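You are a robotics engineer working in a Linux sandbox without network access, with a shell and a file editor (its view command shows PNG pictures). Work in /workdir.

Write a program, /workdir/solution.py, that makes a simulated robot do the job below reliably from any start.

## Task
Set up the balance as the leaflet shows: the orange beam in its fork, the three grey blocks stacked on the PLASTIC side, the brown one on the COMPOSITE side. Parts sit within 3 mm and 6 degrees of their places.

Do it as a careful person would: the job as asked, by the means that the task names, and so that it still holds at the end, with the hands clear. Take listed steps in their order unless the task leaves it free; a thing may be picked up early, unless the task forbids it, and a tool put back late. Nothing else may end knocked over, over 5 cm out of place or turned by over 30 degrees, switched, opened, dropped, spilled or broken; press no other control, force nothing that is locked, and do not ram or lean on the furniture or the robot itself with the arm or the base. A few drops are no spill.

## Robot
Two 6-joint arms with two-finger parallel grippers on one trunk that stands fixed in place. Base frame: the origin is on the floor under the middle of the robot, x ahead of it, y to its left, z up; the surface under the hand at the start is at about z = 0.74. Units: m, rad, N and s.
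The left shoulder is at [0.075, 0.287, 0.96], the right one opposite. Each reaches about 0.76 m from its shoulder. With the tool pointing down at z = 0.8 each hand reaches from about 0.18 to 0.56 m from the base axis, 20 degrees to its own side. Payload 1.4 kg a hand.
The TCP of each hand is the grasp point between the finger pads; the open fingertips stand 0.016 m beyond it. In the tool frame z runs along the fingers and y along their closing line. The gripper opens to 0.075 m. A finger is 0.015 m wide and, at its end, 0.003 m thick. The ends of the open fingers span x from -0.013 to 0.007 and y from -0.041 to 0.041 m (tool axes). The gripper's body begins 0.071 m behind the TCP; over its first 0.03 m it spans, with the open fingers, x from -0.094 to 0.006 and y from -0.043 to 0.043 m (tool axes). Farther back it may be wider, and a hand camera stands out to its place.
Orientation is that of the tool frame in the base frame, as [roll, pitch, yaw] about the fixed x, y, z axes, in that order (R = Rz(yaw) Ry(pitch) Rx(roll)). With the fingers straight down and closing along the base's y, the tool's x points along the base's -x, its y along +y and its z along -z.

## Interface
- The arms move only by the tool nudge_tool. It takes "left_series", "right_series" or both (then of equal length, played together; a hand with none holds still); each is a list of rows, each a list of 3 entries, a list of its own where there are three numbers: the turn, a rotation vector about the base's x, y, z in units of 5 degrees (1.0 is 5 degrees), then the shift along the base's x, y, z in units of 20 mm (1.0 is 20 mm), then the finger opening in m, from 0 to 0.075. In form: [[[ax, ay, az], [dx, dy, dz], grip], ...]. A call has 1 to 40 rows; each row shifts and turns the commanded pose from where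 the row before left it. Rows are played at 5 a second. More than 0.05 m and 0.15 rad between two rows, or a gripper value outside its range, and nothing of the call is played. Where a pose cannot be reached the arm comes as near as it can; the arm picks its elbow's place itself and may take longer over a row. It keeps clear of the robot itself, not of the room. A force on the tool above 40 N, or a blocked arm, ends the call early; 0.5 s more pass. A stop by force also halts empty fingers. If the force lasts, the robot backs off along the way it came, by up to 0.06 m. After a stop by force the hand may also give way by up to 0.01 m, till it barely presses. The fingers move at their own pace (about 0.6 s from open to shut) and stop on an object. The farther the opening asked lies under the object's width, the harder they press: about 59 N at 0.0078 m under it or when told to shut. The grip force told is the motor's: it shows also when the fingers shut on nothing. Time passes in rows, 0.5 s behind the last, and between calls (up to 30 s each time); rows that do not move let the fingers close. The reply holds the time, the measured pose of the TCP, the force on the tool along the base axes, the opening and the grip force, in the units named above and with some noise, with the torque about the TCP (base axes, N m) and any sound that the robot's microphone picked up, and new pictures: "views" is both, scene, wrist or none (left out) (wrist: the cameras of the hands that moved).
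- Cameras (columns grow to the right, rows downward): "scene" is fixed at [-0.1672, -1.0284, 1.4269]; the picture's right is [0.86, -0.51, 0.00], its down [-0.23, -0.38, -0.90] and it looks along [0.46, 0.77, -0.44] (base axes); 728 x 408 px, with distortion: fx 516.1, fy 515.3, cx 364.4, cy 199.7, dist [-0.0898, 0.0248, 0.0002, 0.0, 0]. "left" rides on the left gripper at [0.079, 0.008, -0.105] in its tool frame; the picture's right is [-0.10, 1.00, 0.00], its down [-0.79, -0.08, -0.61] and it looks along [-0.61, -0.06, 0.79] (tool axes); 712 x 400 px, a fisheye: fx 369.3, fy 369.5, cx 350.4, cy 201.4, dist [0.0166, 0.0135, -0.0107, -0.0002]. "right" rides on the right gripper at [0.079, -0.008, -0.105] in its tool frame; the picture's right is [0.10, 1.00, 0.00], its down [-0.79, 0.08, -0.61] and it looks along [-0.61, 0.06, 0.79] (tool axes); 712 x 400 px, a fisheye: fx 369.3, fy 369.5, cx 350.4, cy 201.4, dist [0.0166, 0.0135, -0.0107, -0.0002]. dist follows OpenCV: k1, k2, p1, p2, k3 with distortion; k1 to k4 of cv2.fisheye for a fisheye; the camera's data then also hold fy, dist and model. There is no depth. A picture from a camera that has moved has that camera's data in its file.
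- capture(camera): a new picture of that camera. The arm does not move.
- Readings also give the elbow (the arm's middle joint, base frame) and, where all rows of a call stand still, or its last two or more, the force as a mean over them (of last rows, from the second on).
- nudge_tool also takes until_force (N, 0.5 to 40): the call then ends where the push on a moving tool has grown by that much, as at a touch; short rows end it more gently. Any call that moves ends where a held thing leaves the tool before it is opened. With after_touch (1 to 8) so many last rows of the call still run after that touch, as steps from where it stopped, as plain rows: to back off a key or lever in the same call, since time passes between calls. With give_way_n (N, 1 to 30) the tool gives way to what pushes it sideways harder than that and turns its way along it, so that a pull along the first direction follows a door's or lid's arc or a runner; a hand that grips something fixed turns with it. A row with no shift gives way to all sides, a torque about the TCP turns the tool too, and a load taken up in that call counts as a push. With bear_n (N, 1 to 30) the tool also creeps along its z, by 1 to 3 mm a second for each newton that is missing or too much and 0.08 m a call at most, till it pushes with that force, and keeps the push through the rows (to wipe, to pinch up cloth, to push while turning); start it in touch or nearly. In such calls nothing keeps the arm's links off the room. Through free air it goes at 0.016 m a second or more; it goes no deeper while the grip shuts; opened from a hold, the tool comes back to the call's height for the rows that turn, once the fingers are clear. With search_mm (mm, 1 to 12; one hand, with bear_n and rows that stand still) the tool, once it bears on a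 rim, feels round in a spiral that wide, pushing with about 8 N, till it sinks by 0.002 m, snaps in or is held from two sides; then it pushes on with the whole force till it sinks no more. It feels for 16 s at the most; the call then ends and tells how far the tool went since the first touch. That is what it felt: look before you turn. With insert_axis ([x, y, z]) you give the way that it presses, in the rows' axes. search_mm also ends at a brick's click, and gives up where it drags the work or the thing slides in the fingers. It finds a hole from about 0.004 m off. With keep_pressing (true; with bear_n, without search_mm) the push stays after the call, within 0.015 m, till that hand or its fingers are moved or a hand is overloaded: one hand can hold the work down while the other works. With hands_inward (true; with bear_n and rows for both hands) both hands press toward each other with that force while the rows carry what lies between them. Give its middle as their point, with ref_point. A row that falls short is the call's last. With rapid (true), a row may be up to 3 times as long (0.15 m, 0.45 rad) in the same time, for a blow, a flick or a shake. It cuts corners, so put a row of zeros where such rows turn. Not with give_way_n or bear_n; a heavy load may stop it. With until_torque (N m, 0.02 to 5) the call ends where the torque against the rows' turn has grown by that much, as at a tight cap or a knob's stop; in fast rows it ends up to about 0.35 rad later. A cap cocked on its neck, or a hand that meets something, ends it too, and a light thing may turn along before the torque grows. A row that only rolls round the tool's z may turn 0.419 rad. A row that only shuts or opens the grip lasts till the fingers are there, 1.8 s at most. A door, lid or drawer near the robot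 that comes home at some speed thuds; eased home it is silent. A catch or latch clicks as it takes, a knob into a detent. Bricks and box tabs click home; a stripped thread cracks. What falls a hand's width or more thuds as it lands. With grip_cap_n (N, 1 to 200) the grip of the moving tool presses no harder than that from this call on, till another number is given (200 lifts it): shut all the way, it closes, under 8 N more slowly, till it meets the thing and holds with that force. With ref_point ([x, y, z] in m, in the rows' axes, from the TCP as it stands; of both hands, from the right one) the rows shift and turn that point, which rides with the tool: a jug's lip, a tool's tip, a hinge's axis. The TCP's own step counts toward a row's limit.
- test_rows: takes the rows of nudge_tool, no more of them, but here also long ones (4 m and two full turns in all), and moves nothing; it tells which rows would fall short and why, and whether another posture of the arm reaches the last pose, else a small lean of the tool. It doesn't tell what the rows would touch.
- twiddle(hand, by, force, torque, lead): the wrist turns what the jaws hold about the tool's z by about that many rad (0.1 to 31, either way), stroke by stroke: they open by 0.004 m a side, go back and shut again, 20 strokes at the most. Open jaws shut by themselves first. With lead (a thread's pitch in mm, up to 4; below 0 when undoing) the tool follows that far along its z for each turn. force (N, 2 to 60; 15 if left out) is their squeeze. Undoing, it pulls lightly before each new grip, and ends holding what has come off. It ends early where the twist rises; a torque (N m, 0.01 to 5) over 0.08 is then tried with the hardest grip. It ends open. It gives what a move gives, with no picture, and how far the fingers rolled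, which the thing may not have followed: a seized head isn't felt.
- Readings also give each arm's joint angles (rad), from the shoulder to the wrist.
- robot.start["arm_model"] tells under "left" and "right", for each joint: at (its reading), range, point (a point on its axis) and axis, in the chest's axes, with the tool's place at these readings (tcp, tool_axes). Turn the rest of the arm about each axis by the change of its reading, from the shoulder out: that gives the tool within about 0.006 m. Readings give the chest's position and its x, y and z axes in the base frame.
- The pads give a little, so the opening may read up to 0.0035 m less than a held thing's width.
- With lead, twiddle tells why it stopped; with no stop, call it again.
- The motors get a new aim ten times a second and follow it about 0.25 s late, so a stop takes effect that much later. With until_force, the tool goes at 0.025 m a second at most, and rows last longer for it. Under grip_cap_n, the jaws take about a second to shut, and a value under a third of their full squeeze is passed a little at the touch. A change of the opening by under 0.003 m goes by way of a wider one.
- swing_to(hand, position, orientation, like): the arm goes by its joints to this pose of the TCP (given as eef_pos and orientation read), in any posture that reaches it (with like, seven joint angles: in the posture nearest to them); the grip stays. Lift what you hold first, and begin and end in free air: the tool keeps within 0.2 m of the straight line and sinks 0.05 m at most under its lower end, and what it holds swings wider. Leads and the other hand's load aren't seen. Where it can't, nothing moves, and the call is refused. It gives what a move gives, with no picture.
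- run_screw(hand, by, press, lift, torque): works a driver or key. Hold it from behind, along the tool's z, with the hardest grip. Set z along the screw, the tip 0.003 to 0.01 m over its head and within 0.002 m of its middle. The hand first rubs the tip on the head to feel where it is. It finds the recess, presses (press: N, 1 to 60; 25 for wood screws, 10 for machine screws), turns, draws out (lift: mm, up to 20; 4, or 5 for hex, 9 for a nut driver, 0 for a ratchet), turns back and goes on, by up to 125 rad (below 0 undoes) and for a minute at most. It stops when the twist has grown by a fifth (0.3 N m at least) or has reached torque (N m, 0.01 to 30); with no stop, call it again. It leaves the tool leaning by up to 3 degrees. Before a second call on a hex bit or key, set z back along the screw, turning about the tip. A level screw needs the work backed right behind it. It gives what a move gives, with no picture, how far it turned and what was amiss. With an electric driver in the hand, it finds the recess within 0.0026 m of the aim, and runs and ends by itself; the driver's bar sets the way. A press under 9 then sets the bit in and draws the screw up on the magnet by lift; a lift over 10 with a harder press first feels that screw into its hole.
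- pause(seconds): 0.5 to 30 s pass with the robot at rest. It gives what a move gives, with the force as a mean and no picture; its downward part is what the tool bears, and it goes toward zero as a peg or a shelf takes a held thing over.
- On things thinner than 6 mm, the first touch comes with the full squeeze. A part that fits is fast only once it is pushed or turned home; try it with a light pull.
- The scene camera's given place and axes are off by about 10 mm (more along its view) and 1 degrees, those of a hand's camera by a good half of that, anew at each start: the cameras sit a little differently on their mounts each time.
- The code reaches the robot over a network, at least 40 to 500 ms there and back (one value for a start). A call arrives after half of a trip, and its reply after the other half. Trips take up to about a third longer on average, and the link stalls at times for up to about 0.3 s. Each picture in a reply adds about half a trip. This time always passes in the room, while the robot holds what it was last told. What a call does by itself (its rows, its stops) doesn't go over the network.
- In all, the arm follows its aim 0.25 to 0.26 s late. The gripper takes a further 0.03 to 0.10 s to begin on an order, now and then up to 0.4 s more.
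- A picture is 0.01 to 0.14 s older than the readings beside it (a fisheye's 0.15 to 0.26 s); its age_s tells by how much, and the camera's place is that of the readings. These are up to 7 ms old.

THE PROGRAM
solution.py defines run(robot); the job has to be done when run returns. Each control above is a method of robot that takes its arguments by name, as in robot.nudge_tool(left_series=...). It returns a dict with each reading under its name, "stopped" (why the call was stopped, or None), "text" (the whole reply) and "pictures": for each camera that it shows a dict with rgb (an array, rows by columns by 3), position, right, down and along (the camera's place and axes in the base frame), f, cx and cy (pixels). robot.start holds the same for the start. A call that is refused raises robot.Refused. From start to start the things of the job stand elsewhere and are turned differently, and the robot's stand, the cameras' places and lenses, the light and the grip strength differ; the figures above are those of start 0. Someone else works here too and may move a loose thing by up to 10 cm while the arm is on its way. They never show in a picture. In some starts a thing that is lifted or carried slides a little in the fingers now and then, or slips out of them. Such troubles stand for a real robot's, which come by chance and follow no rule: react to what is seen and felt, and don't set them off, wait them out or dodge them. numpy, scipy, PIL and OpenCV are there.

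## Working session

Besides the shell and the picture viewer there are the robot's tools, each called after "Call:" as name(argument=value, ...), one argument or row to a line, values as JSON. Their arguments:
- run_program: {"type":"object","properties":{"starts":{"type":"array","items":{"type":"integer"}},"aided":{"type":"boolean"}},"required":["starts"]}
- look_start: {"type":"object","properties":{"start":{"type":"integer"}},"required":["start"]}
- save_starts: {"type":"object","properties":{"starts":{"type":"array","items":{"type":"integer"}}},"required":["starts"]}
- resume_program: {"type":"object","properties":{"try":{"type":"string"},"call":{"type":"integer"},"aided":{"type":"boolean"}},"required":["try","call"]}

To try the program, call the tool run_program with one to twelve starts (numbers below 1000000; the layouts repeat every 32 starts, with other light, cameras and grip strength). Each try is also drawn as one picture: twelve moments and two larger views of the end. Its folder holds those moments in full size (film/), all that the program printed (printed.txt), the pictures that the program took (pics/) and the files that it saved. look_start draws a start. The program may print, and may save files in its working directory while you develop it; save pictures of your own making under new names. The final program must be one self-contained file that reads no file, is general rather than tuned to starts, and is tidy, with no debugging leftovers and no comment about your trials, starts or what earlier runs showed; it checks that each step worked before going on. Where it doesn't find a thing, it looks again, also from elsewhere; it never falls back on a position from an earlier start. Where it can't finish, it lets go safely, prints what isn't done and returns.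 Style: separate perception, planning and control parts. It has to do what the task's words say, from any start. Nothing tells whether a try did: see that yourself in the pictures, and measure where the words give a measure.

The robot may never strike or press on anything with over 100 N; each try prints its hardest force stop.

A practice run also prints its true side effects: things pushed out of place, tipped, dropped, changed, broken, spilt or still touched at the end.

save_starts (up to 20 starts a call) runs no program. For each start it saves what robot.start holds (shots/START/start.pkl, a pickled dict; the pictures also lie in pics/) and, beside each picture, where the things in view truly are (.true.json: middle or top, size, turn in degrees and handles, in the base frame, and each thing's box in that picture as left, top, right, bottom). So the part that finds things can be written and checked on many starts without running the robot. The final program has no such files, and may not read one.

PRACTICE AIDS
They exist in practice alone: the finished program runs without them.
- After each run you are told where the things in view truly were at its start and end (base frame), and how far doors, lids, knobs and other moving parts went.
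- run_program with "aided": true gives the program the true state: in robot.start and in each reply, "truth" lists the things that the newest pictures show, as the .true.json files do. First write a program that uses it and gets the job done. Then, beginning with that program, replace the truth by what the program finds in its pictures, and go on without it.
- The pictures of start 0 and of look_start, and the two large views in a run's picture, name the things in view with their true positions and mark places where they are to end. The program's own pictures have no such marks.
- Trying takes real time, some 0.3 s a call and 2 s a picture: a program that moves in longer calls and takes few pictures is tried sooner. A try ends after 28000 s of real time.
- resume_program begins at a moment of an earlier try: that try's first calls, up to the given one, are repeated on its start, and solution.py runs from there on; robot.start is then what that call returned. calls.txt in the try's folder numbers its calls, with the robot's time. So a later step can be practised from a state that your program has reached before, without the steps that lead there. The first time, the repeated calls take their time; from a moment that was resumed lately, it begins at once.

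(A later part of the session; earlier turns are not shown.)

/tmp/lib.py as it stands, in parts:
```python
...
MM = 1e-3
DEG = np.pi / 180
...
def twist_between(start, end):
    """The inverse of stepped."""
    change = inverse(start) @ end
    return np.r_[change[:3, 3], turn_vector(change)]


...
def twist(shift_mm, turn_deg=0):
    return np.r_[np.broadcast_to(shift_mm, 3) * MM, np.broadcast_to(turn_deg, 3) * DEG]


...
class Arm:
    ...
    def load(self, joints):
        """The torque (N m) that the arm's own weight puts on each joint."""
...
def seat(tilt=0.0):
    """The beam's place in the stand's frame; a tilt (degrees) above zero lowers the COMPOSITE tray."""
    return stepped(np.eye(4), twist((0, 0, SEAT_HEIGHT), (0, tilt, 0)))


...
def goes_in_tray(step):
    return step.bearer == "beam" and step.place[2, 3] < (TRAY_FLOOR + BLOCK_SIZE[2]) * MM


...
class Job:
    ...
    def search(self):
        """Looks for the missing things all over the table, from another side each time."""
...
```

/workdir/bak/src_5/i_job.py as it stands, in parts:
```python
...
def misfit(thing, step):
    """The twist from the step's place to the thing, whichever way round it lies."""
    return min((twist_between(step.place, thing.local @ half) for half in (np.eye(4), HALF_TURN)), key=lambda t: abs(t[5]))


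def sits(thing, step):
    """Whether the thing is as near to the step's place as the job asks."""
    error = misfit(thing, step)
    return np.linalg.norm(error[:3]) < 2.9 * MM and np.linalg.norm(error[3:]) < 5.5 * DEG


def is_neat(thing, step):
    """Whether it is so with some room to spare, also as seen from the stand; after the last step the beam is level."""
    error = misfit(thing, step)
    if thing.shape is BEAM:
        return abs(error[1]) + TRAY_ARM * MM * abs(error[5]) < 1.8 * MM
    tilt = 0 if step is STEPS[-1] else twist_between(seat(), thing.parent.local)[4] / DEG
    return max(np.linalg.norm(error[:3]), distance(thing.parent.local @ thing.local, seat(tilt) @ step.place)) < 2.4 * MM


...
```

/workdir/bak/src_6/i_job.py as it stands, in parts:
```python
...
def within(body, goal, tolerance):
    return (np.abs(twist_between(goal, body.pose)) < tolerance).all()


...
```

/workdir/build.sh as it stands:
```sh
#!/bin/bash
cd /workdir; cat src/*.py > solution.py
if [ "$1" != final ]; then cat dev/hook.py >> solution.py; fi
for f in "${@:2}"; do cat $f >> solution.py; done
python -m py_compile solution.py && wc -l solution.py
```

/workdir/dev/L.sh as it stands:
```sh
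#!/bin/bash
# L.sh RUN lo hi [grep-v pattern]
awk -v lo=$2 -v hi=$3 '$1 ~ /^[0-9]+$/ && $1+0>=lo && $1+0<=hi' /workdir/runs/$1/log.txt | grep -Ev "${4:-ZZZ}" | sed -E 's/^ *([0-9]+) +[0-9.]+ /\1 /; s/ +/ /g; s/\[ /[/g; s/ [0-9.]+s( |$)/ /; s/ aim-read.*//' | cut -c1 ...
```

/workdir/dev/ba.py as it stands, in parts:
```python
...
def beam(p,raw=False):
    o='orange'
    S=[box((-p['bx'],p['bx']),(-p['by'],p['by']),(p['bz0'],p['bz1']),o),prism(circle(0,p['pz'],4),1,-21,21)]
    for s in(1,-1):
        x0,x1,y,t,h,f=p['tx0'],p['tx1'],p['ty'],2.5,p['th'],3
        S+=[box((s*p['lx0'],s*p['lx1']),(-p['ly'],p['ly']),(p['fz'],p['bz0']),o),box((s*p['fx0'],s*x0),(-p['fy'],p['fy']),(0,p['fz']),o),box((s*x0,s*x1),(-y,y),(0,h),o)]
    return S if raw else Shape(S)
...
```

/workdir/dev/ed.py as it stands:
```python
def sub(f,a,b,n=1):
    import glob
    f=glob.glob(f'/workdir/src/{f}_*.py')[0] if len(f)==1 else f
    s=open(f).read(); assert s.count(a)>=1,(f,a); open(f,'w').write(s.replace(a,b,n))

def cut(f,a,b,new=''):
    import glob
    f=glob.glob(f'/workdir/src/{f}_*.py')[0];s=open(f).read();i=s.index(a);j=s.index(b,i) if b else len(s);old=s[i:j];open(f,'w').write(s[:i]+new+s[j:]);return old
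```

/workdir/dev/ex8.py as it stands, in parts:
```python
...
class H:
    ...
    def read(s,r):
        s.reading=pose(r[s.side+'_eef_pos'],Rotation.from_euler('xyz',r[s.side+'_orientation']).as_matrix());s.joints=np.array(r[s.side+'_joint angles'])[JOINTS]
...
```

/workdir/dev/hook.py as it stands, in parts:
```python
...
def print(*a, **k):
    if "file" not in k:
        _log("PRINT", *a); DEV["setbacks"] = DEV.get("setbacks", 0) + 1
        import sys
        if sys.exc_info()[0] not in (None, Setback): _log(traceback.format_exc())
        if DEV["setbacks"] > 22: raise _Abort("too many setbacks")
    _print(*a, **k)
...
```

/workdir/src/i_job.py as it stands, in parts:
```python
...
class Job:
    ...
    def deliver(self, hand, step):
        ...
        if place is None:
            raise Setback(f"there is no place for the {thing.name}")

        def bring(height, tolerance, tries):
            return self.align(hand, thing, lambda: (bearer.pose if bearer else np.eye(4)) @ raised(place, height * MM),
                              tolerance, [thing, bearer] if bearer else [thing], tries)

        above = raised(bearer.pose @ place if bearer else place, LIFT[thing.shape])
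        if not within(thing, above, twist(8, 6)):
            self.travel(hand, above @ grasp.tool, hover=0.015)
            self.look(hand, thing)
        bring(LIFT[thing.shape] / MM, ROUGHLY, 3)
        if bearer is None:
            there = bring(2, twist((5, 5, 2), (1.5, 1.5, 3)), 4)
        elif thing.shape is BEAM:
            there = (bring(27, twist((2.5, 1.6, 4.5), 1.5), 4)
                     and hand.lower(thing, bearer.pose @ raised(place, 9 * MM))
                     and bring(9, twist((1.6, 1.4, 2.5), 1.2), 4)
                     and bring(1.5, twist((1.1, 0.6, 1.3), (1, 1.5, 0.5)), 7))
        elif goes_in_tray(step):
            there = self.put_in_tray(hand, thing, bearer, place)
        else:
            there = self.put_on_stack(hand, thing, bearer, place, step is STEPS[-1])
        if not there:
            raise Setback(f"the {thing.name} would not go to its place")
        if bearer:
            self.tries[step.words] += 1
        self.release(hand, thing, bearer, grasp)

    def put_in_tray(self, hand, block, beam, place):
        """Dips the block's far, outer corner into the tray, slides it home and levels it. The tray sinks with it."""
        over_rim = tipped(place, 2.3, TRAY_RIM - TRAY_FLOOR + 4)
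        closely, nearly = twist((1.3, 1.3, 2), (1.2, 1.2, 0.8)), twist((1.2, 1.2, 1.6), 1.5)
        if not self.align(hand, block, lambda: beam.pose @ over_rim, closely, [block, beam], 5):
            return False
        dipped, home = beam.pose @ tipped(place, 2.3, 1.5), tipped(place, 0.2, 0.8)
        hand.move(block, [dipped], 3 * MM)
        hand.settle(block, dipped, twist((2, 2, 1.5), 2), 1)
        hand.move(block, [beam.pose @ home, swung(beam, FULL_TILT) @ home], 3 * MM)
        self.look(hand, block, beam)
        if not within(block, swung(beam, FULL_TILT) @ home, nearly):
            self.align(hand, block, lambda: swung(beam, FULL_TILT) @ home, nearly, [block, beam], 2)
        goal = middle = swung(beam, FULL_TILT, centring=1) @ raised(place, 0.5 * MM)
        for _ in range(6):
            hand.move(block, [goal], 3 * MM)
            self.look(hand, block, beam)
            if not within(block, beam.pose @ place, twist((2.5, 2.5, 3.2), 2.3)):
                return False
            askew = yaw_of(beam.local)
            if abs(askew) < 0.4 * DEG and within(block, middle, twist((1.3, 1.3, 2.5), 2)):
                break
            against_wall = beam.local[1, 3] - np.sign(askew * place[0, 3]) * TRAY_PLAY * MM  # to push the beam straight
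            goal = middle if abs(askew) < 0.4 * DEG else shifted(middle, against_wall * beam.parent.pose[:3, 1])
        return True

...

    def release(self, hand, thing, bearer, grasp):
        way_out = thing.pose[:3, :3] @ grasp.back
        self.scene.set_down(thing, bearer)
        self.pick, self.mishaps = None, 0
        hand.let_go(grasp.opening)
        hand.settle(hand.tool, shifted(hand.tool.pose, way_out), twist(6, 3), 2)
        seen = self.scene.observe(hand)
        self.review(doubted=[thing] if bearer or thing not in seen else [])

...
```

```bash
cd /workdir/dev; export OMP_NUM_THREADS=1; python - <<'E'
import glob,re,numpy as np,pickle
from rel import *
N=[];roll=[]
for f in sorted(glob.glob('../runs/02[0-6]*/log.txt')):
    L=open(f).read().split('\n');last=None
    for l in L:
        if '| beam' in l: last=[float(x) for x in re.search(r'beam \[(.*?)\]',l).group(1).split()]
        if 'put_in_tray' in l: tray=True
        if 'put_on_stack' in l or 'deliver' in l: tray=False
        if 'release' in l and l.split()[-1]=='beam' and l.split()[-2]!='left' and l.split()[-2]!='right' and tray: roll.append((abs(last[3]),f.split('/')[2],l.split()[0]))
    O=pickle.load(open(f.replace('log.txt','dev.pkl'),'rb'))['obs'];w=(0,)
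    for o in O:
        th=o['after']['things']
        for t in th:
            if t[0]=='brown' and t[2] is not None and t[2]>=2 and th[t[2]-2][0]=='beam':
                e=t[1][:2,3]*1e3-(125,0); w=max(w,(round(np.linalg.norm(e),1),e.round(1).tolist(),f.split('/')[2],o['n']))
    N.append(w)
print(sorted(roll)[-6:],len(roll)); print(*sorted(N)[-12:],sep='\n')
E
./L.sh 026_start180 212 218
```

```text
[(0.5, '026_start164', '121'), (0.6, '021_start41', '96'), (0.6, '026_start165', '291'), (0.7, '023_start73', '71'), (1.1, '025_start141', '90'), (4.1, '026_start165', '160')] 173
(np.float64(3.5), [-0.2, -3.5], '022_start82', 186)
(np.float64(3.5), [2.5, -2.4], '022_start65', 182)
(np.float64(3.5), [2.5, -2.4], '023_start79', 219)
(np.float64(3.8), [0.1, -3.8], '020_start53', 224)
(np.float64(4.1), [0.2, -4.1], '024_start119', 162)
(np.float64(4.3), [2.2, -3.7], '022_start74', 123)
(np.float64(5.4), [-2.1, -4.9], '026_start165', 167)
(np.float64(5.5), [-0.9, -5.4], '025_start142', 237)
(np.float64(6.4), [-4.7, 4.3], '021_start39', 285)
(np.float64(6.5), [6.4, 1.4], '026_start180', 206)
(np.float64(9.7), [-0.9, -9.7], '022_start78', 228)
(np.float64(13.3), [-1.8, -13.1], '022_start83', 153)
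212 look r [-0.3 -0.5 0.2 0.1 0.1 0. ] st:0.98/127 be:0.90/155 gr:0.98/103 br:0.98/42 | beam [0.8 1.2 0.1 0.1 4. -0.2] inhand [-0.3 -0.2 0.7 -0.4 -0.3 -0.4]
212 align True [1. 1. 0.7 0.2 0. -0.3] 
212 release right grey 
213 let_go 69.6 
214 move [-1.8 1.4 -0. -0.2 -0. 0.2]
215 look r [0.6 0.4 0.5 0. -0.1 -0. ] st:0.93/218 be:0.99/156 gr:0.99/142 br:1.00/81 | beam [1. 2.5 -0.4 0.1 4. -0.7]
215 inspect brown
215 route [505.9 -170.5 809.4] [505.9 -170.5 809.4] [567.3 -222.7 904.4] -> [567.3 -222.7 904.4] 
215 route [505.9 -170.5 809.4] [505.9 -170.5 809.4] [567.3 -222.7 904.4] -> [567.3 -222.7 904.4] 
218 look r [-0.6 -0.5 -1.9 0.2 -0.2 -0.3] st:0.91/431 be:0.99/375 br:0.88/82 gr:0.88/136 | beam [0.1 0.3 0.1 0.2 3.9 -0.3]
218 review 4 placed be[0.1 0.3 0.1 0.2 3.9 -0.3] br[-1. -0.3 -0. -0. -0.1 -0.2] gr[-1. 0.8 -0.1 0. -0.1 0.1] gr[-1.1 -0.8 -0. 0.1 0. 0.5] 
218 fetch grey block 3 on the PLASTIC tray
218 choose_pick left grey at [528. -211.3 750. ] grasp 1 turned 0 
218 route [566.4 -222.8 906.5] [566.4 -222.8 906.5] [321.5 -413.5 999.5] -> [321.5 -413.5 999.5] 
```

```bash
cd /workdir; export OMP_NUM_THREADS=1; python - <<'E'
import sys; sys.path.insert(0,'/workdir/dev')
from ed import *
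cut('g','def sits(thing, step):','def is_neat','''def sits(thing, step):
    """Whether the thing is as near to the step's place as the job asks; within a tray the walls see to that."""
    error, limit = misfit(thing, step), 3.5 if goes_in_tray(step) else 2.9
    return np.linalg.norm(error[:3]) < limit * MM and np.linalg.norm(error[3:]) < 5.5 * DEG


''')
sub('i','if not within(thing, above, twist(8, 6)):','if not within(thing, above, twist((8, 8, 14), 6)):')
sub('i','''            if not within(block, beam.pose @ place, twist((2.5, 2.5, 3.2), 2.3)):
                return False
''','''            jammed = abs(twist_between(seat(), beam.local)[3]) > 2.2 * DEG
            if jammed or not within(block, beam.pose @ place, twist((2.5, 2.5, 3.2), 2.3)):
                return False
''')
sub('i','''        self.release(hand, thing, bearer, grasp)
''','''        self.release(hand, thing, bearer, grasp, look_twice=bearer is not None and not goes_in_tray(step))
''')
sub('i','def release(self, hand, thing, bearer, grasp):','def release(self, hand, thing, bearer, grasp, look_twice):')
sub('i','[thing] if bearer or thing not in seen else []','[thing] if look_twice or thing not in seen else []')
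E
./build.sh dev; awk 'length>120' src/*; cp -r src bak/src_15; sed -n '/def deliver/,/def put_down/p' src/i_job.py
```

```text
2025 solution.py
    def deliver(self, hand, step):
        """Brings the thing in the hand to the step's place if it can, or else to the table."""
        thing = self.scene.load_of(hand)
        grasp, place = self.pick.grasp._replace(tool=inverse(thing.local)), None
        if thing.name != step.name or any(self.planner.is_in_the_way(stray, step) for stray in self.strays()):
            step = None
        elif self.mishaps < 3:
            place = self.planner.final_place(hand, thing, grasp, step, Planner.WAY_ROOM)
        bearer = self.scene.one(step.bearer) if place is not None else None
        if bearer is None:
            places = (self.planner.waiting_place(hand, thing, grasp, onward) for onward in (step, None))
            place = next((place for place in places if place is not None), None)
            self.planner.note_failure(self.pick)
        if place is None:
            raise Setback(f"there is no place for the {thing.name}")

        def bring(height, tolerance, tries):
            return self.align(hand, thing, lambda: (bearer.pose if bearer else np.eye(4)) @ raised(place, height * MM),
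                              tolerance, [thing, bearer] if bearer else [thing], tries)

        above = raised(bearer.pose @ place if bearer else place, LIFT[thing.shape])
        if not within(thing, above, twist((8, 8, 14), 6)):
            self.travel(hand, above @ grasp.tool, hover=0.015)
            self.look(hand, thing)
        bring(LIFT[thing.shape] / MM, ROUGHLY, 3)
        if bearer is None:
            there = bring(2, twist((5, 5, 2), (1.5, 1.5, 3)), 4)
        elif thing.shape is BEAM:
            there = (bring(27, twist((2.5, 1.6, 4.5), 1.5), 4)
                     and hand.lower(thing, bearer.pose @ raised(place, 9 * MM))
                     and bring(9, twist((1.6, 1.4, 2.5), 1.2), 4)
                     and bring(1.5, twist((1.1, 0.6, 1.3), (1, 1.5, 0.5)), 7))
        elif goes_in_tray(step):
            there = self.put_in_tray(hand, thing, bearer, place)
        else:
            there = self.put_on_stack(hand, thing, bearer, place, step is STEPS[-1])
        if not there:
            raise Setback(f"the {thing.name} would not go to its place")
        if bearer:
            self.tries[step.words] += 1
        self.release(hand, thing, bearer, grasp, look_twice=bearer is not None and not goes_in_tray(step))

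    def put_in_tray(self, hand, block, beam, place):
        """Dips the block's far, outer corner into the tray, slides it home and levels it. The tray sinks with it."""
        over_rim = tipped(place, 2.3, TRAY_RIM - TRAY_FLOOR + 4)
        closely, nearly = twist((1.3, 1.3, 2), (1.2, 1.2, 0.8)), twist((1.2, 1.2, 1.6), 1.5)
        if not self.align(hand, block, lambda: beam.pose @ over_rim, closely, [block, beam], 5):
            return False
        dipped, home = beam.pose @ tipped(place, 2.3, 1.5), tipped(place, 0.2, 0.8)
        hand.move(block, [dipped], 3 * MM)
        hand.settle(block, dipped, twist((2, 2, 1.5), 2), 1)
        hand.move(block, [beam.pose @ home, swung(beam, FULL_TILT) @ home], 3 * MM)
        self.look(hand, block, beam)
        if not within(block, swung(beam, FULL_TILT) @ home, nearly):
            self.align(hand, block, lambda: swung(beam, FULL_TILT) @ home, nearly, [block, beam], 2)
        goal = middle = swung(beam, FULL_TILT, centring=1) @ raised(place, 0.5 * MM)
        for _ in range(6):
            hand.move(block, [goal], 3 * MM)
            self.look(hand, block, beam)
            jammed = abs(twist_between(seat(), beam.local)[3]) > 2.2 * DEG
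            if jammed or not within(block, beam.pose @ place, twist((2.5, 2.5, 3.2), 2.3)):
                return False
            askew = yaw_of(beam.local)
            if abs(askew) < 0.4 * DEG and within(block, middle, twist((1.3, 1.3, 2.5), 2)):
                break
            against_wall = beam.local[1, 3] - np.sign(askew * place[0, 3]) * TRAY_PLAY * MM  # to push the beam straight
            goal = middle if abs(askew) < 0.4 * DEG else shifted(middle, against_wall * beam.parent.pose[:3, 1])
        return True

    def put_on_stack(self, hand, block, beam, place, last):
        """Brings the block just over the one under it. The last one sinks with the stack till the beam is level."""
        place = shifted(place, 0.4 * (self.placed[-1].local - place)[:3, 3] * (1, 1, 0))
        stages = [(7, None, twist((1.5, 1.5, 2), 1.5)), (0.8, None, twist(0.9, 1.2))]
        if last:
            stages.append((0, 0, twist((0.9, 0.9, 0.8), 1.2)))
        return all(self.align(hand, block, lambda: swung(beam, tilt, centring=0.5) @ raised(place, height * MM),
                              tolerance, [block, beam], 6) for height, tilt, tolerance in stages)

    def release(self, hand, thing, bearer, grasp, look_twice):
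        way_out = thing.pose[:3, :3] @ grasp.back
        self.scene.set_down(thing, bearer)
        self.pick, self.mishaps = None, 0
        hand.let_go(grasp.opening)
        hand.settle(hand.tool, shifted(hand.tool.pose, way_out), twist(6, 3), 2)
        seen = self.scene.observe(hand)
        self.review(doubted=[thing] if look_twice or thing not in seen else [])

    def put_down(self, hand):
```

Call:
run_program(
  starts=[181,182,184,185,186,188,189,190,196,197,193,198],
  aided=true,
)

```text
start 181: the program ran to its end; ended at 501 s after 236 calls; force stops 0; side effects: none; picture: runs/027_start181/film.png
truly, at the start (base frame, m): orange beam middle [0.609, 0.302, 0.781], turned 10.0 degrees; plastic block middle [0.436, -0.038, 0.75], turned -123.0 degrees; plastic block middle [0.451, -0.371, 0.75], turned 104.0 degrees; plastic block middle [0.437, 0.088, 0.75], turned 14.0 degrees; composite block middle [0.455, -0.197, 0.75], turned -115.0 degrees; balance stand middle [0.577, 0.04, 0.796], turned -90.0 degrees; balance leaflet middle [0.644, -0.349, 0.873], turned -89.0 degrees
truly, at the end (base frame, m): orange beam middle [0.577, 0.04, 0.807], turned -90.0 degrees; plastic block middle [0.577, 0.166, 0.8], turned -90.0 degrees; plastic block middle [0.578, 0.165, 0.82], turned 90.0 degrees; plastic block middle [0.577, 0.165, 0.78], turned 90.0 degrees; composite block middle [0.577, -0.085, 0.78], turned -90.0 degrees; vice jaw middle [0.182, -0.73, 0.95], slid to -0.0 (shut 0.0, open 0.08); balance leaflet middle [0.644, -0.349, 0.873], turned -89.0 degrees
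truly, parts that move: vice jaw slides from 0 (shut) to 80 (open) mm: -0 at the start, -0 to -0 on the way, -0 at the end; vice screw bar turns from 0 (shut) to 200 (open) degrees: -0 at the start, -0 to -0 on the way, -0 at the end
calls 236 time 500.7 placed 5

start 182: the program ran to its end; ended at 477 s after 205 calls; force stops 0; side effects: none; picture: runs/027_start182/film.png
truly, at the start (base frame, m): orange beam middle [0.549, 0.264, 0.781], turned 169.0 degrees; plastic block middle [0.373, -0.068, 0.75], turned 177.0 degrees; plastic block middle [0.399, -0.241, 0.75], turned 146.0 degrees; plastic block middle [0.393, 0.058, 0.75], turned 133.0 degrees; composite block middle [0.429, -0.464, 0.75], turned -64.0 degrees; balance stand middle [0.527, -0.01, 0.796], turned -90.0 degrees; balance leaflet middle [0.646, -0.395, 0.873], turned -90.0 degrees
truly, at the end (base frame, m): orange beam middle [0.527, -0.01, 0.807], turned 90.0 degrees; plastic block middle [0.527, 0.115, 0.801], turned -90.0 degrees; plastic block middle [0.527, 0.116, 0.821], turned 90.0 degrees; plastic block middle [0.527, 0.115, 0.781], turned 90.0 degrees; composite block middle [0.526, -0.134, 0.779], turned -90.0 degrees; balance leaflet middle [0.646, -0.395, 0.873], turned -90.0 degrees; vice jaw middle [0.132, -0.78, 0.95], slid to -0.0 (shut 0.0, open 0.08)
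truly, parts that move: vice jaw slides from 0 (shut) to 80 (open) mm: -0 at the start, -0 to -0 on the way, -0 at the end; vice screw bar turns from 0 (shut) to 200 (open) degrees: -0 at the start, -0 to -0 on the way, -0 at the end
calls 205 time 476.8 placed 5

start 184: the program ran to its end; ended at 419 s after 191 calls; force stops 0; side effects: none; picture: runs/027_start184/film.png
truly, at the start (base frame, m): orange beam middle [0.517, 0.421, 0.781], turned 122.0 degrees; plastic block middle [0.461, -0.151, 0.75], turned 34.0 degrees; plastic block middle [0.486, -0.46, 0.75], turned 102.0 degrees; plastic block middle [0.436, 0.04, 0.75], turned 133.0 degrees; composite block middle [0.415, -0.284, 0.75], turned -12.0 degrees; vice jaw middle [0.182, -0.73, 0.95], slid to -0.0 (shut 0.0, open 0.08); balance stand middle [0.577, 0.04, 0.796], turned -90.0 degrees
truly, at the end (base frame, m): orange beam middle [0.577, 0.04, 0.807], turned 90.0 degrees; plastic block middle [0.577, 0.166, 0.799], turned 90.0 degrees; plastic block middle [0.577, 0.165, 0.819], turned 90.0 degrees; plastic block middle [0.577, 0.165, 0.78], turned 90.0 degrees; composite block middle [0.576, -0.085, 0.78], turned -91.0 degrees; vice jaw middle [0.182, -0.73, 0.95], slid to -0.0 (shut 0.0, open 0.08); balance leaflet middle [0.696, -0.345, 0.873], turned -90.0 degrees
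truly, parts that move: vice jaw slides from 0 (shut) to 80 (open) mm: -0 at the start, -0 to -0 on the way, -0 at the end; vice screw bar turns from 0 (shut) to 200 (open) degrees: -0 at the start, -0 to -0 on the way, -0 at the end
calls 191 time 419.3 placed 5

start 185: the program ran to its end; ended at 562 s after 275 calls; force stops 0; side effects: none; picture: runs/027_start185/film.png
truly, at the start (base frame, m): orange beam middle [0.7, 0.364, 0.781], turned -79.0 degrees; plastic block middle [0.579, -0.299, 0.75], turned 70.0 degrees; plastic block middle [0.537, -0.499, 0.75], turned -21.0 degrees; plastic block middle [0.495, 0.283, 0.75], turned 14.0 degrees; composite block middle [0.465, -0.095, 0.75], turned -119.0 degrees; balance stand middle [0.627, -0.01, 0.796], turned -90.0 degrees
truly, at the end (base frame, m): orange beam middle [0.628, -0.01, 0.807], turned -90.0 degrees; plastic block middle [0.628, 0.114, 0.8], turned 90.0 degrees; plastic block middle [0.629, 0.114, 0.82], turned 90.0 degrees; plastic block middle [0.627, 0.114, 0.78], turned 90.0 degrees; composite block middle [0.627, -0.135, 0.78], turned -90.0 degrees; vice jaw middle [0.232, -0.78, 0.95], slid to -0.0 (shut 0.0, open 0.08)
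truly, parts that move: vice jaw slides from 0 (shut) to 80 (open) mm: -0 at the start, -0 to -0 on the way, -0 at the end; vice screw bar turns from 0 (shut) to 200 (open) degrees: -0 at the start, -0 to -0 on the way, -0 at the end
Setback: the grey would not go to its place.
calls 275 time 562.2 placed 5

start 186: the program ran to its end; ended at 516 s after 218 calls; force stops 0; side effects: none; picture: runs/027_start186/film.png
truly, at the start (base frame, m): orange beam middle [0.565, 0.295, 0.781], turned -37.0 degrees; plastic block middle [0.528, -0.262, 0.75], turned 97.0 degrees; plastic block middle [0.488, -0.452, 0.75], turned -141.0 degrees; plastic block middle [0.442, 0.075, 0.75], turned -42.0 degrees; composite block middle [0.417, -0.206, 0.75], turned -25.0 degrees; balance stand middle [0.577, -0.01, 0.796], turned -90.0 degrees; balance leaflet middle [0.696, -0.395, 0.873], turned -90.0 degrees
truly, at the end (base frame, m): orange beam middle [0.577, -0.01, 0.807], turned -90.0 degrees; plastic block middle [0.578, 0.114, 0.8], turned 91.0 degrees; plastic block middle [0.578, 0.115, 0.82], turned -90.0 degrees; plastic block middle [0.577, 0.115, 0.78], turned -90.0 degrees; composite block middle [0.577, -0.135, 0.78], turned -90.0 degrees; vice jaw middle [0.182, -0.78, 0.95], slid to -0.0 (shut 0.0, open 0.08); balance leaflet middle [0.696, -0.395, 0.873], turned -90.0 degrees
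truly, parts that move: vice jaw slides from 0 (shut) to 80 (open) mm: -0 at the start, -0 to -0 on the way, -0 at the end; vice screw bar turns from 0 (shut) to 200 (open) degrees: -0 at the start, -0 to -0 on the way, -0 at the end
calls 218 time 515.7 placed 5

start 188: the program ran to its end; ended at 469 s after 213 calls; force stops 0; side effects: none; picture: runs/027_start188/film.png
truly, at the start (base frame, m): orange beam middle [0.493, 0.301, 0.781], turned 15.0 degrees; plastic block middle [0.404, -0.154, 0.75], turned -113.0 degrees; plastic block middle [0.461, -0.521, 0.75], turned -130.0 degrees; plastic block middle [0.384, 0.046, 0.75], turned 4.0 degrees; composite block middle [0.466, -0.41, 0.75], turned -7.0 degrees; vice jaw middle [0.132, -0.78, 0.95], slid to -0.0 (shut 0.0, open 0.08)
truly, at the end (base frame, m): orange beam middle [0.526, -0.01, 0.807], turned -90.0 degrees; plastic block middle [0.526, 0.115, 0.799], turned -90.0 degrees; plastic block middle [0.528, 0.116, 0.819], turned -89.0 degrees; plastic block middle [0.526, 0.115, 0.779], turned 90.0 degrees; composite block middle [0.526, -0.135, 0.78], turned 90.0 degrees; balance leaflet middle [0.646, -0.395, 0.873], turned -90.0 degrees; vice jaw middle [0.132, -0.78, 0.95], slid to -0.0 (shut 0.0, open 0.08)
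truly, parts that move: vice jaw slides from 0 (shut) to 80 (open) mm: -0 at the start, -0 to -0 on the way, -0 at the end
Setback: the grey is no longer where it was.
Setback: the right arm was stopped (stopped in row 10 (right hand): the held thing left the tool; the commanded pose is now the measured one).
calls 213 time 469.3 placed 5

start 189: the program ran to its end; ended at 503 s after 205 calls; force stops 0; side effects: none; picture: runs/027_start189/film.png
truly, at the start (base frame, m): orange beam middle [0.492, 0.458, 0.781], turned -15.0 degrees; plastic block middle [0.362, 0.005, 0.75], turned 2.0 degrees; plastic block middle [0.381, -0.313, 0.75], turned -125.0 degrees; plastic block middle [0.33, 0.176, 0.75], turned -38.0 degrees; composite block middle [0.41, -0.148, 0.75], turned -96.0 degrees; balance stand middle [0.477, 0.14, 0.796], turned -90.0 degrees; balance leaflet middle [0.596, -0.245, 0.873], turned -90.0 degrees
truly, at the end (base frame, m): orange beam middle [0.477, 0.14, 0.807], turned -90.0 degrees; plastic block middle [0.477, 0.266, 0.8], turned 90.0 degrees; plastic block middle [0.477, 0.266, 0.82], turned -90.0 degrees; plastic block middle [0.478, 0.266, 0.78], turned -90.0 degrees; composite block middle [0.476, 0.016, 0.78], turned -90.0 degrees; vice jaw middle [0.082, -0.63, 0.95], slid to -0.0 (shut 0.0, open 0.08); balance leaflet middle [0.596, -0.245, 0.873], turned -90.0 degrees; balance stand middle [0.477, 0.14, 0.796], turned -90.0 degrees
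truly, parts that move: vice jaw slides from 0 (shut) to 80 (open) mm: -0 at the start, -0 to -0 on the way, -0 at the end; vice screw bar turns from 0 (shut) to 200 (open) degrees: -0 at the start, -0 to -0 on the way, -0 at the end
Setback: the brown is no longer where it was.
calls 205 time 502.4 placed 5

start 190: the program ran to its end; ended at 484 s after 218 calls; force stops 0; side effects: none; picture: runs/027_start190/film.png
truly, at the start (base frame, m): orange beam middle [0.618, 0.323, 0.781], turned 171.0 degrees; plastic block middle [0.437, -0.185, 0.75], turned -49.0 degrees; plastic block middle [0.456, -0.454, 0.75], turned -15.0 degrees; plastic block middle [0.449, 0.021, 0.75], turned 49.0 degrees; composite block middle [0.469, -0.316, 0.75], turned -33.0 degrees; vice jaw middle [0.182, -0.78, 0.95], slid to -0.0 (shut 0.0, open 0.08); vice screw bar middle [0.108, -0.78, 0.926], turned to -0.0 degrees (shut 0.0, open 200.0); balance stand middle [0.577, -0.01, 0.796], turned -90.0 degrees
truly, at the end (base frame, m): orange beam middle [0.576, -0.01, 0.807], turned 90.0 degrees; plastic block middle [0.577, 0.114, 0.8], turned -90.0 degrees; plastic block middle [0.578, 0.114, 0.82], turned 90.0 degrees; plastic block middle [0.577, 0.115, 0.78], turned 90.0 degrees; composite block middle [0.576, -0.134, 0.78], turned -90.0 degrees; vice jaw middle [0.182, -0.78, 0.95], slid to -0.0 (shut 0.0, open 0.08); balance leaflet middle [0.677, -0.397, 0.873], turned -90.0 degrees; vice screw bar middle [0.108, -0.78, 0.926], turned to -0.0 degrees (shut 0.0, open 200.0)
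truly, parts that move: vice jaw slides from 0 (shut) to 80 (open) mm: -0 at the start, -0 to -0 on the way, -0 at the end; vice screw bar turns from 0 (shut) to 200 (open) degrees: -0 at the start, -0 to -0 on the way, -0 at the end
Setback: the beam is no longer where it was.
calls 218 time 484.1 placed 5

start 196: the program ran to its end; ended at 603 s after 234 calls; force stops 0; side effects: none; picture: runs/027_start196/film.png
truly, at the start (base frame, m): orange beam middle [0.528, 0.308, 0.781], turned -129.0 degrees; plastic block middle [0.405, -0.239, 0.75], turned -25.0 degrees; plastic block middle [0.391, -0.462, 0.75], turned -80.0 degrees; plastic block middle [0.373, -0.008, 0.75], turned -148.0 degrees; composite block middle [0.429, -0.34, 0.75], turned 90.0 degrees; balance stand middle [0.527, -0.06, 0.796], turned -90.0 degrees; balance leaflet middle [0.646, -0.445, 0.873], turned -90.0 degrees
truly, at the end (base frame, m): orange beam middle [0.527, -0.06, 0.807], turned 90.0 degrees; plastic block middle [0.527, 0.065, 0.801], turned -90.0 degrees; plastic block middle [0.527, 0.065, 0.821], turned 90.0 degrees; plastic block middle [0.526, 0.066, 0.781], turned -90.0 degrees; composite block middle [0.527, -0.184, 0.779], turned 90.0 degrees; balance leaflet middle [0.646, -0.445, 0.873], turned -90.0 degrees
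truly, parts that move: vice jaw slides from 0 (shut) to 80 (open) mm: -0 at the start, -0 to -0 on the way, -0 at the end
Setback: the right arm was stopped (stopped in row 1 (right hand): the held thing left the tool; the commanded pose is now the measured one).
calls 234 time 602.4 placed 5

start 197: the program ran to its end; ended at 503 s after 259 calls; force stops 0; side effects: none; picture: runs/027_start197/film.png
truly, at the start (base frame, m): orange beam middle [0.543, 0.328, 0.781], turned 179.0 degrees; plastic block middle [0.33, -0.175, 0.75], turned 2.0 degrees; plastic block middle [0.386, -0.512, 0.75], turned 162.0 degrees; plastic block middle [0.32, -0.06, 0.75], turned -178.0 degrees; composite block middle [0.427, -0.301, 0.75], turned 14.0 degrees; balance stand middle [0.477, -0.06, 0.796], turned -90.0 degrees; balance leaflet middle [0.596, -0.445, 0.873], turned -90.0 degrees
truly, at the end (base frame, m): orange beam middle [0.477, -0.059, 0.808], turned 90.0 degrees; plastic block middle [0.477, 0.064, 0.803], turned 89.0 degrees; plastic block middle [0.478, 0.064, 0.823], turned -90.0 degrees; plastic block middle [0.478, 0.066, 0.783], turned -90.0 degrees; composite block middle [0.476, -0.184, 0.777], turned 90.0 degrees; balance leaflet middle [0.596, -0.445, 0.873], turned -90.0 degrees
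Setback: the beam is no longer where it was.
calls 259 time 503.0 placed 5

start 193: the program ran to its end; ended at 556 s after 217 calls; force stops 0; side effects: none; picture: runs/027_start193/film.png
truly, at the start (base frame, m): orange beam middle [0.681, 0.388, 0.781], turned -50.0 degrees; plastic block middle [0.493, -0.167, 0.75], turned 158.0 degrees; plastic block middle [0.557, -0.442, 0.75], turned -75.0 degrees; plastic block middle [0.489, -0.059, 0.75], turned 70.0 degrees; composite block middle [0.497, -0.286, 0.75], turned -127.0 degrees; balance stand middle [0.627, 0.04, 0.796], turned -90.0 degrees; balance leaflet middle [0.736, -0.348, 0.873], turned -89.0 degrees
truly, at the end (base frame, m): orange beam middle [0.627, 0.04, 0.807], turned -90.0 degrees; plastic block middle [0.626, 0.165, 0.8], turned -90.0 degrees; plastic block middle [0.627, 0.164, 0.82], turned -90.0 degrees; plastic block middle [0.626, 0.165, 0.78], turned 90.0 degrees; composite block middle [0.626, -0.085, 0.78], turned -90.0 degrees; vice jaw middle [0.232, -0.73, 0.95], slid to -0.0 (shut 0.0, open 0.08); vice screw bar middle [0.158, -0.73, 0.926], turned to -0.0 degrees (shut 0.0, open 200.0)
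truly, parts that move: vice jaw slides from 0 (shut) to 80 (open) mm: -0 at the start, -0 to -0 on the way, -0 at the end; vice screw bar turns from 0 (shut) to 200 (open) degrees: -0 at the start, -0 to -0 on the way, -0 at the end
calls 217 time 555.8 placed 5

start 198: the program ran to its end; ended at 464 s after 219 calls; force stops 0; side effects: none; picture: runs/027_start198/film.png
truly, at the start (base frame, m): orange beam middle [0.605, 0.388, 0.781], turned 143.0 degrees; plastic block middle [0.497, -0.133, 0.75], turned 23.0 degrees; plastic block middle [0.539, -0.429, 0.75], turned 28.0 degrees; plastic block middle [0.478, 0.134, 0.75], turned 169.0 degrees; composite block middle [0.483, -0.011, 0.75], turned 157.0 degrees; vice jaw middle [0.232, -0.73, 0.95], slid to -0.0 (shut 0.0, open 0.08); vice screw bar middle [0.158, -0.73, 0.926], turned to -0.0 degrees (shut 0.0, open 200.0)
truly, at the end (base frame, m): orange beam middle [0.627, 0.04, 0.807], turned 90.0 degrees; plastic block middle [0.626, 0.165, 0.8], turned 90.0 degrees; plastic block middle [0.626, 0.165, 0.82], turned 90.0 degrees; plastic block middle [0.626, 0.164, 0.78], turned -90.0 degrees; composite block middle [0.627, -0.085, 0.78], turned 90.0 degrees; vice jaw middle [0.232, -0.73, 0.95], slid to -0.0 (shut 0.0, open 0.08); vice screw bar middle [0.158, -0.73, 0.926], turned to -0.0 degrees (shut 0.0, open 200.0)
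truly, parts that move: vice jaw slides from 0 (shut) to 80 (open) mm: -0 at the start, -0 to -0 on the way, -0 at the end; vice screw bar turns from 0 (shut) to 200 (open) degrees: -0 at the start, -0 to -0 on the way, -0 at the end
Setback: the grey is no longer where it was.
calls 219 time 464.4 placed 5
```

```bash
cd /workdir; export OMP_NUM_THREADS=1; cat dev/S.sh; cat dev/L.sh; dev/S.sh '027*' | tail -60
```

```text
#!/bin/bash
# S.sh 'glob' : setbacks, redos and end state of each try
for d in /workdir/runs/$1; do echo "== $(basename $d) $(grep -c ' look ' $d/log.txt) looks: $(grep -E "PRINT|inspect|choose_pick|release|Error" $d/log.txt | sed -E 's/^ *([0-9]+) +[0-9.]+ /\1 /; s/ +/ /g; s/choose_pick (.)[a-z]* (..)[a-z]* at.*grasp ([0-9]+).*/\1\3\2/; s/release [a-z]* [a-z]* (stand|beam) */+/; s/release.*/_/; s/inspect (..).*/?\1/; s/PRINT Setback: the/!/; s/arm was stopped .*left the tool.*/SLIP/; s/ where it should be//' | awk '{ if ($2 ~ /^[+_]/) printf "%s", $2; else printf " %s", $0 }' | sed -E 's/([0-9]+) ([lr?])/\1\2/g' | cut -c1-600)"; done
#!/bin/bash
# L.sh RUN lo hi [grep-v pattern]
awk -v lo=$2 -v hi=$3 '$1 ~ /^[0-9]+$/ && $1+0>=lo && $1+0<=hi' /workdir/runs/$1/log.txt | grep -Ev "${4:-ZZZ}" | sed -E 's/^ *([0-9]+) +[0-9.]+ /\1 /; s/ +/ /g; s/\[ /[/g; s/ [0-9.]+s( |$)/ /; s/ aim-read.*//' | cut -c1-230
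== 027_start181 88 looks:  18l0be_ 41l3be+ 66?be 69r0br+ 98l0gr+ 129l0gr+ 151?gr 154r0gr_ 174l0gr+ 204?gr 207l0gr+ 232?gr
== 027_start182 77 looks:  18l3be+ 41?be 44r0br+ 75l0gr_ 95l0gr+ 125l0gr+ 150?gr 153r1gr+ 201?gr
== 027_start184 73 looks:  18l3be+ 45?be 48r0br+ 75l0gr+ 101l0gr+ 125?gr 128r0gr_ 148l0gr+ 187?gr
== 027_start185 99 looks:  18l6be+ 51?be 54r0br+ 80l1gr 105 ! grey would not go to its place.+ 126r0gr_ 147l0gr+ 181?gr 184l0gr+ 213?gr 216r2gr_ 242l1gr+ 271?gr
== 027_start186 86 looks:  18l3be+ 41?be 44r0br+ 82l0gr+ 110r0gr_ 130l0gr+ 154?gr 157r0gr_ 180l0gr+ 214?gr
== 027_start188 78 looks:  18l11be+ 47?be 50r0br+ 86l0gr+ 115l0gr 120 ! grey is no longer where it was. 122l0gr+ 148?gr 151r1gr 163 ! right SLIP 166?gr 170r1gr+ 209?gr
== 027_start189 81 looks:  18l0be+ 46?be 49r0br 55 ! brown is no longer where it was. 57l0br+ 89l0gr+ 118l0gr+ 142?gr 145r0gr_ 168l0gr+ 201?gr
== 027_start190 85 looks:  18l3be 21 ! beam is no longer where it was. 23l3be+ 51?be 54r0br+ 80l0gr+ 113r0gr_ 133l0gr+ 163?gr 166r0gr_ 186l0gr+ 214?gr
== 027_start193 83 looks:  18l3be+ 41?be 44r0br+ 75l0gr+ 104l1gr+ 129?gr 132l0gr+ 155?gr 158r0gr_ 178l0gr+ 213?gr
== 027_start196 87 looks:  18l0be_ 37l3be+ 61?be 64r0br 76 ! right SLIP 79r0br+ 113l0gr+ 147r0gr+ 174?gr 177r11gr_ 199l0gr+ 230?gr
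== 027_start197 91 looks:  18l1be 23 ! beam is no longer where it was. 25l1be+ 60?be 63r0br+ 89l0gr+ 116l0gr+ 153?gr 156r0gr+ 189?gr 192l0gr+ 228?gr 231l0gr+ 255?gr
== 027_start198 79 looks:  18l3be+ 47?be 50r0br+ 79l0gr+ 107l0gr 112 ! grey is no longer where it was. 114l0gr+ 139?gr 142r0gr_ 165l0gr+ 215?gr
```

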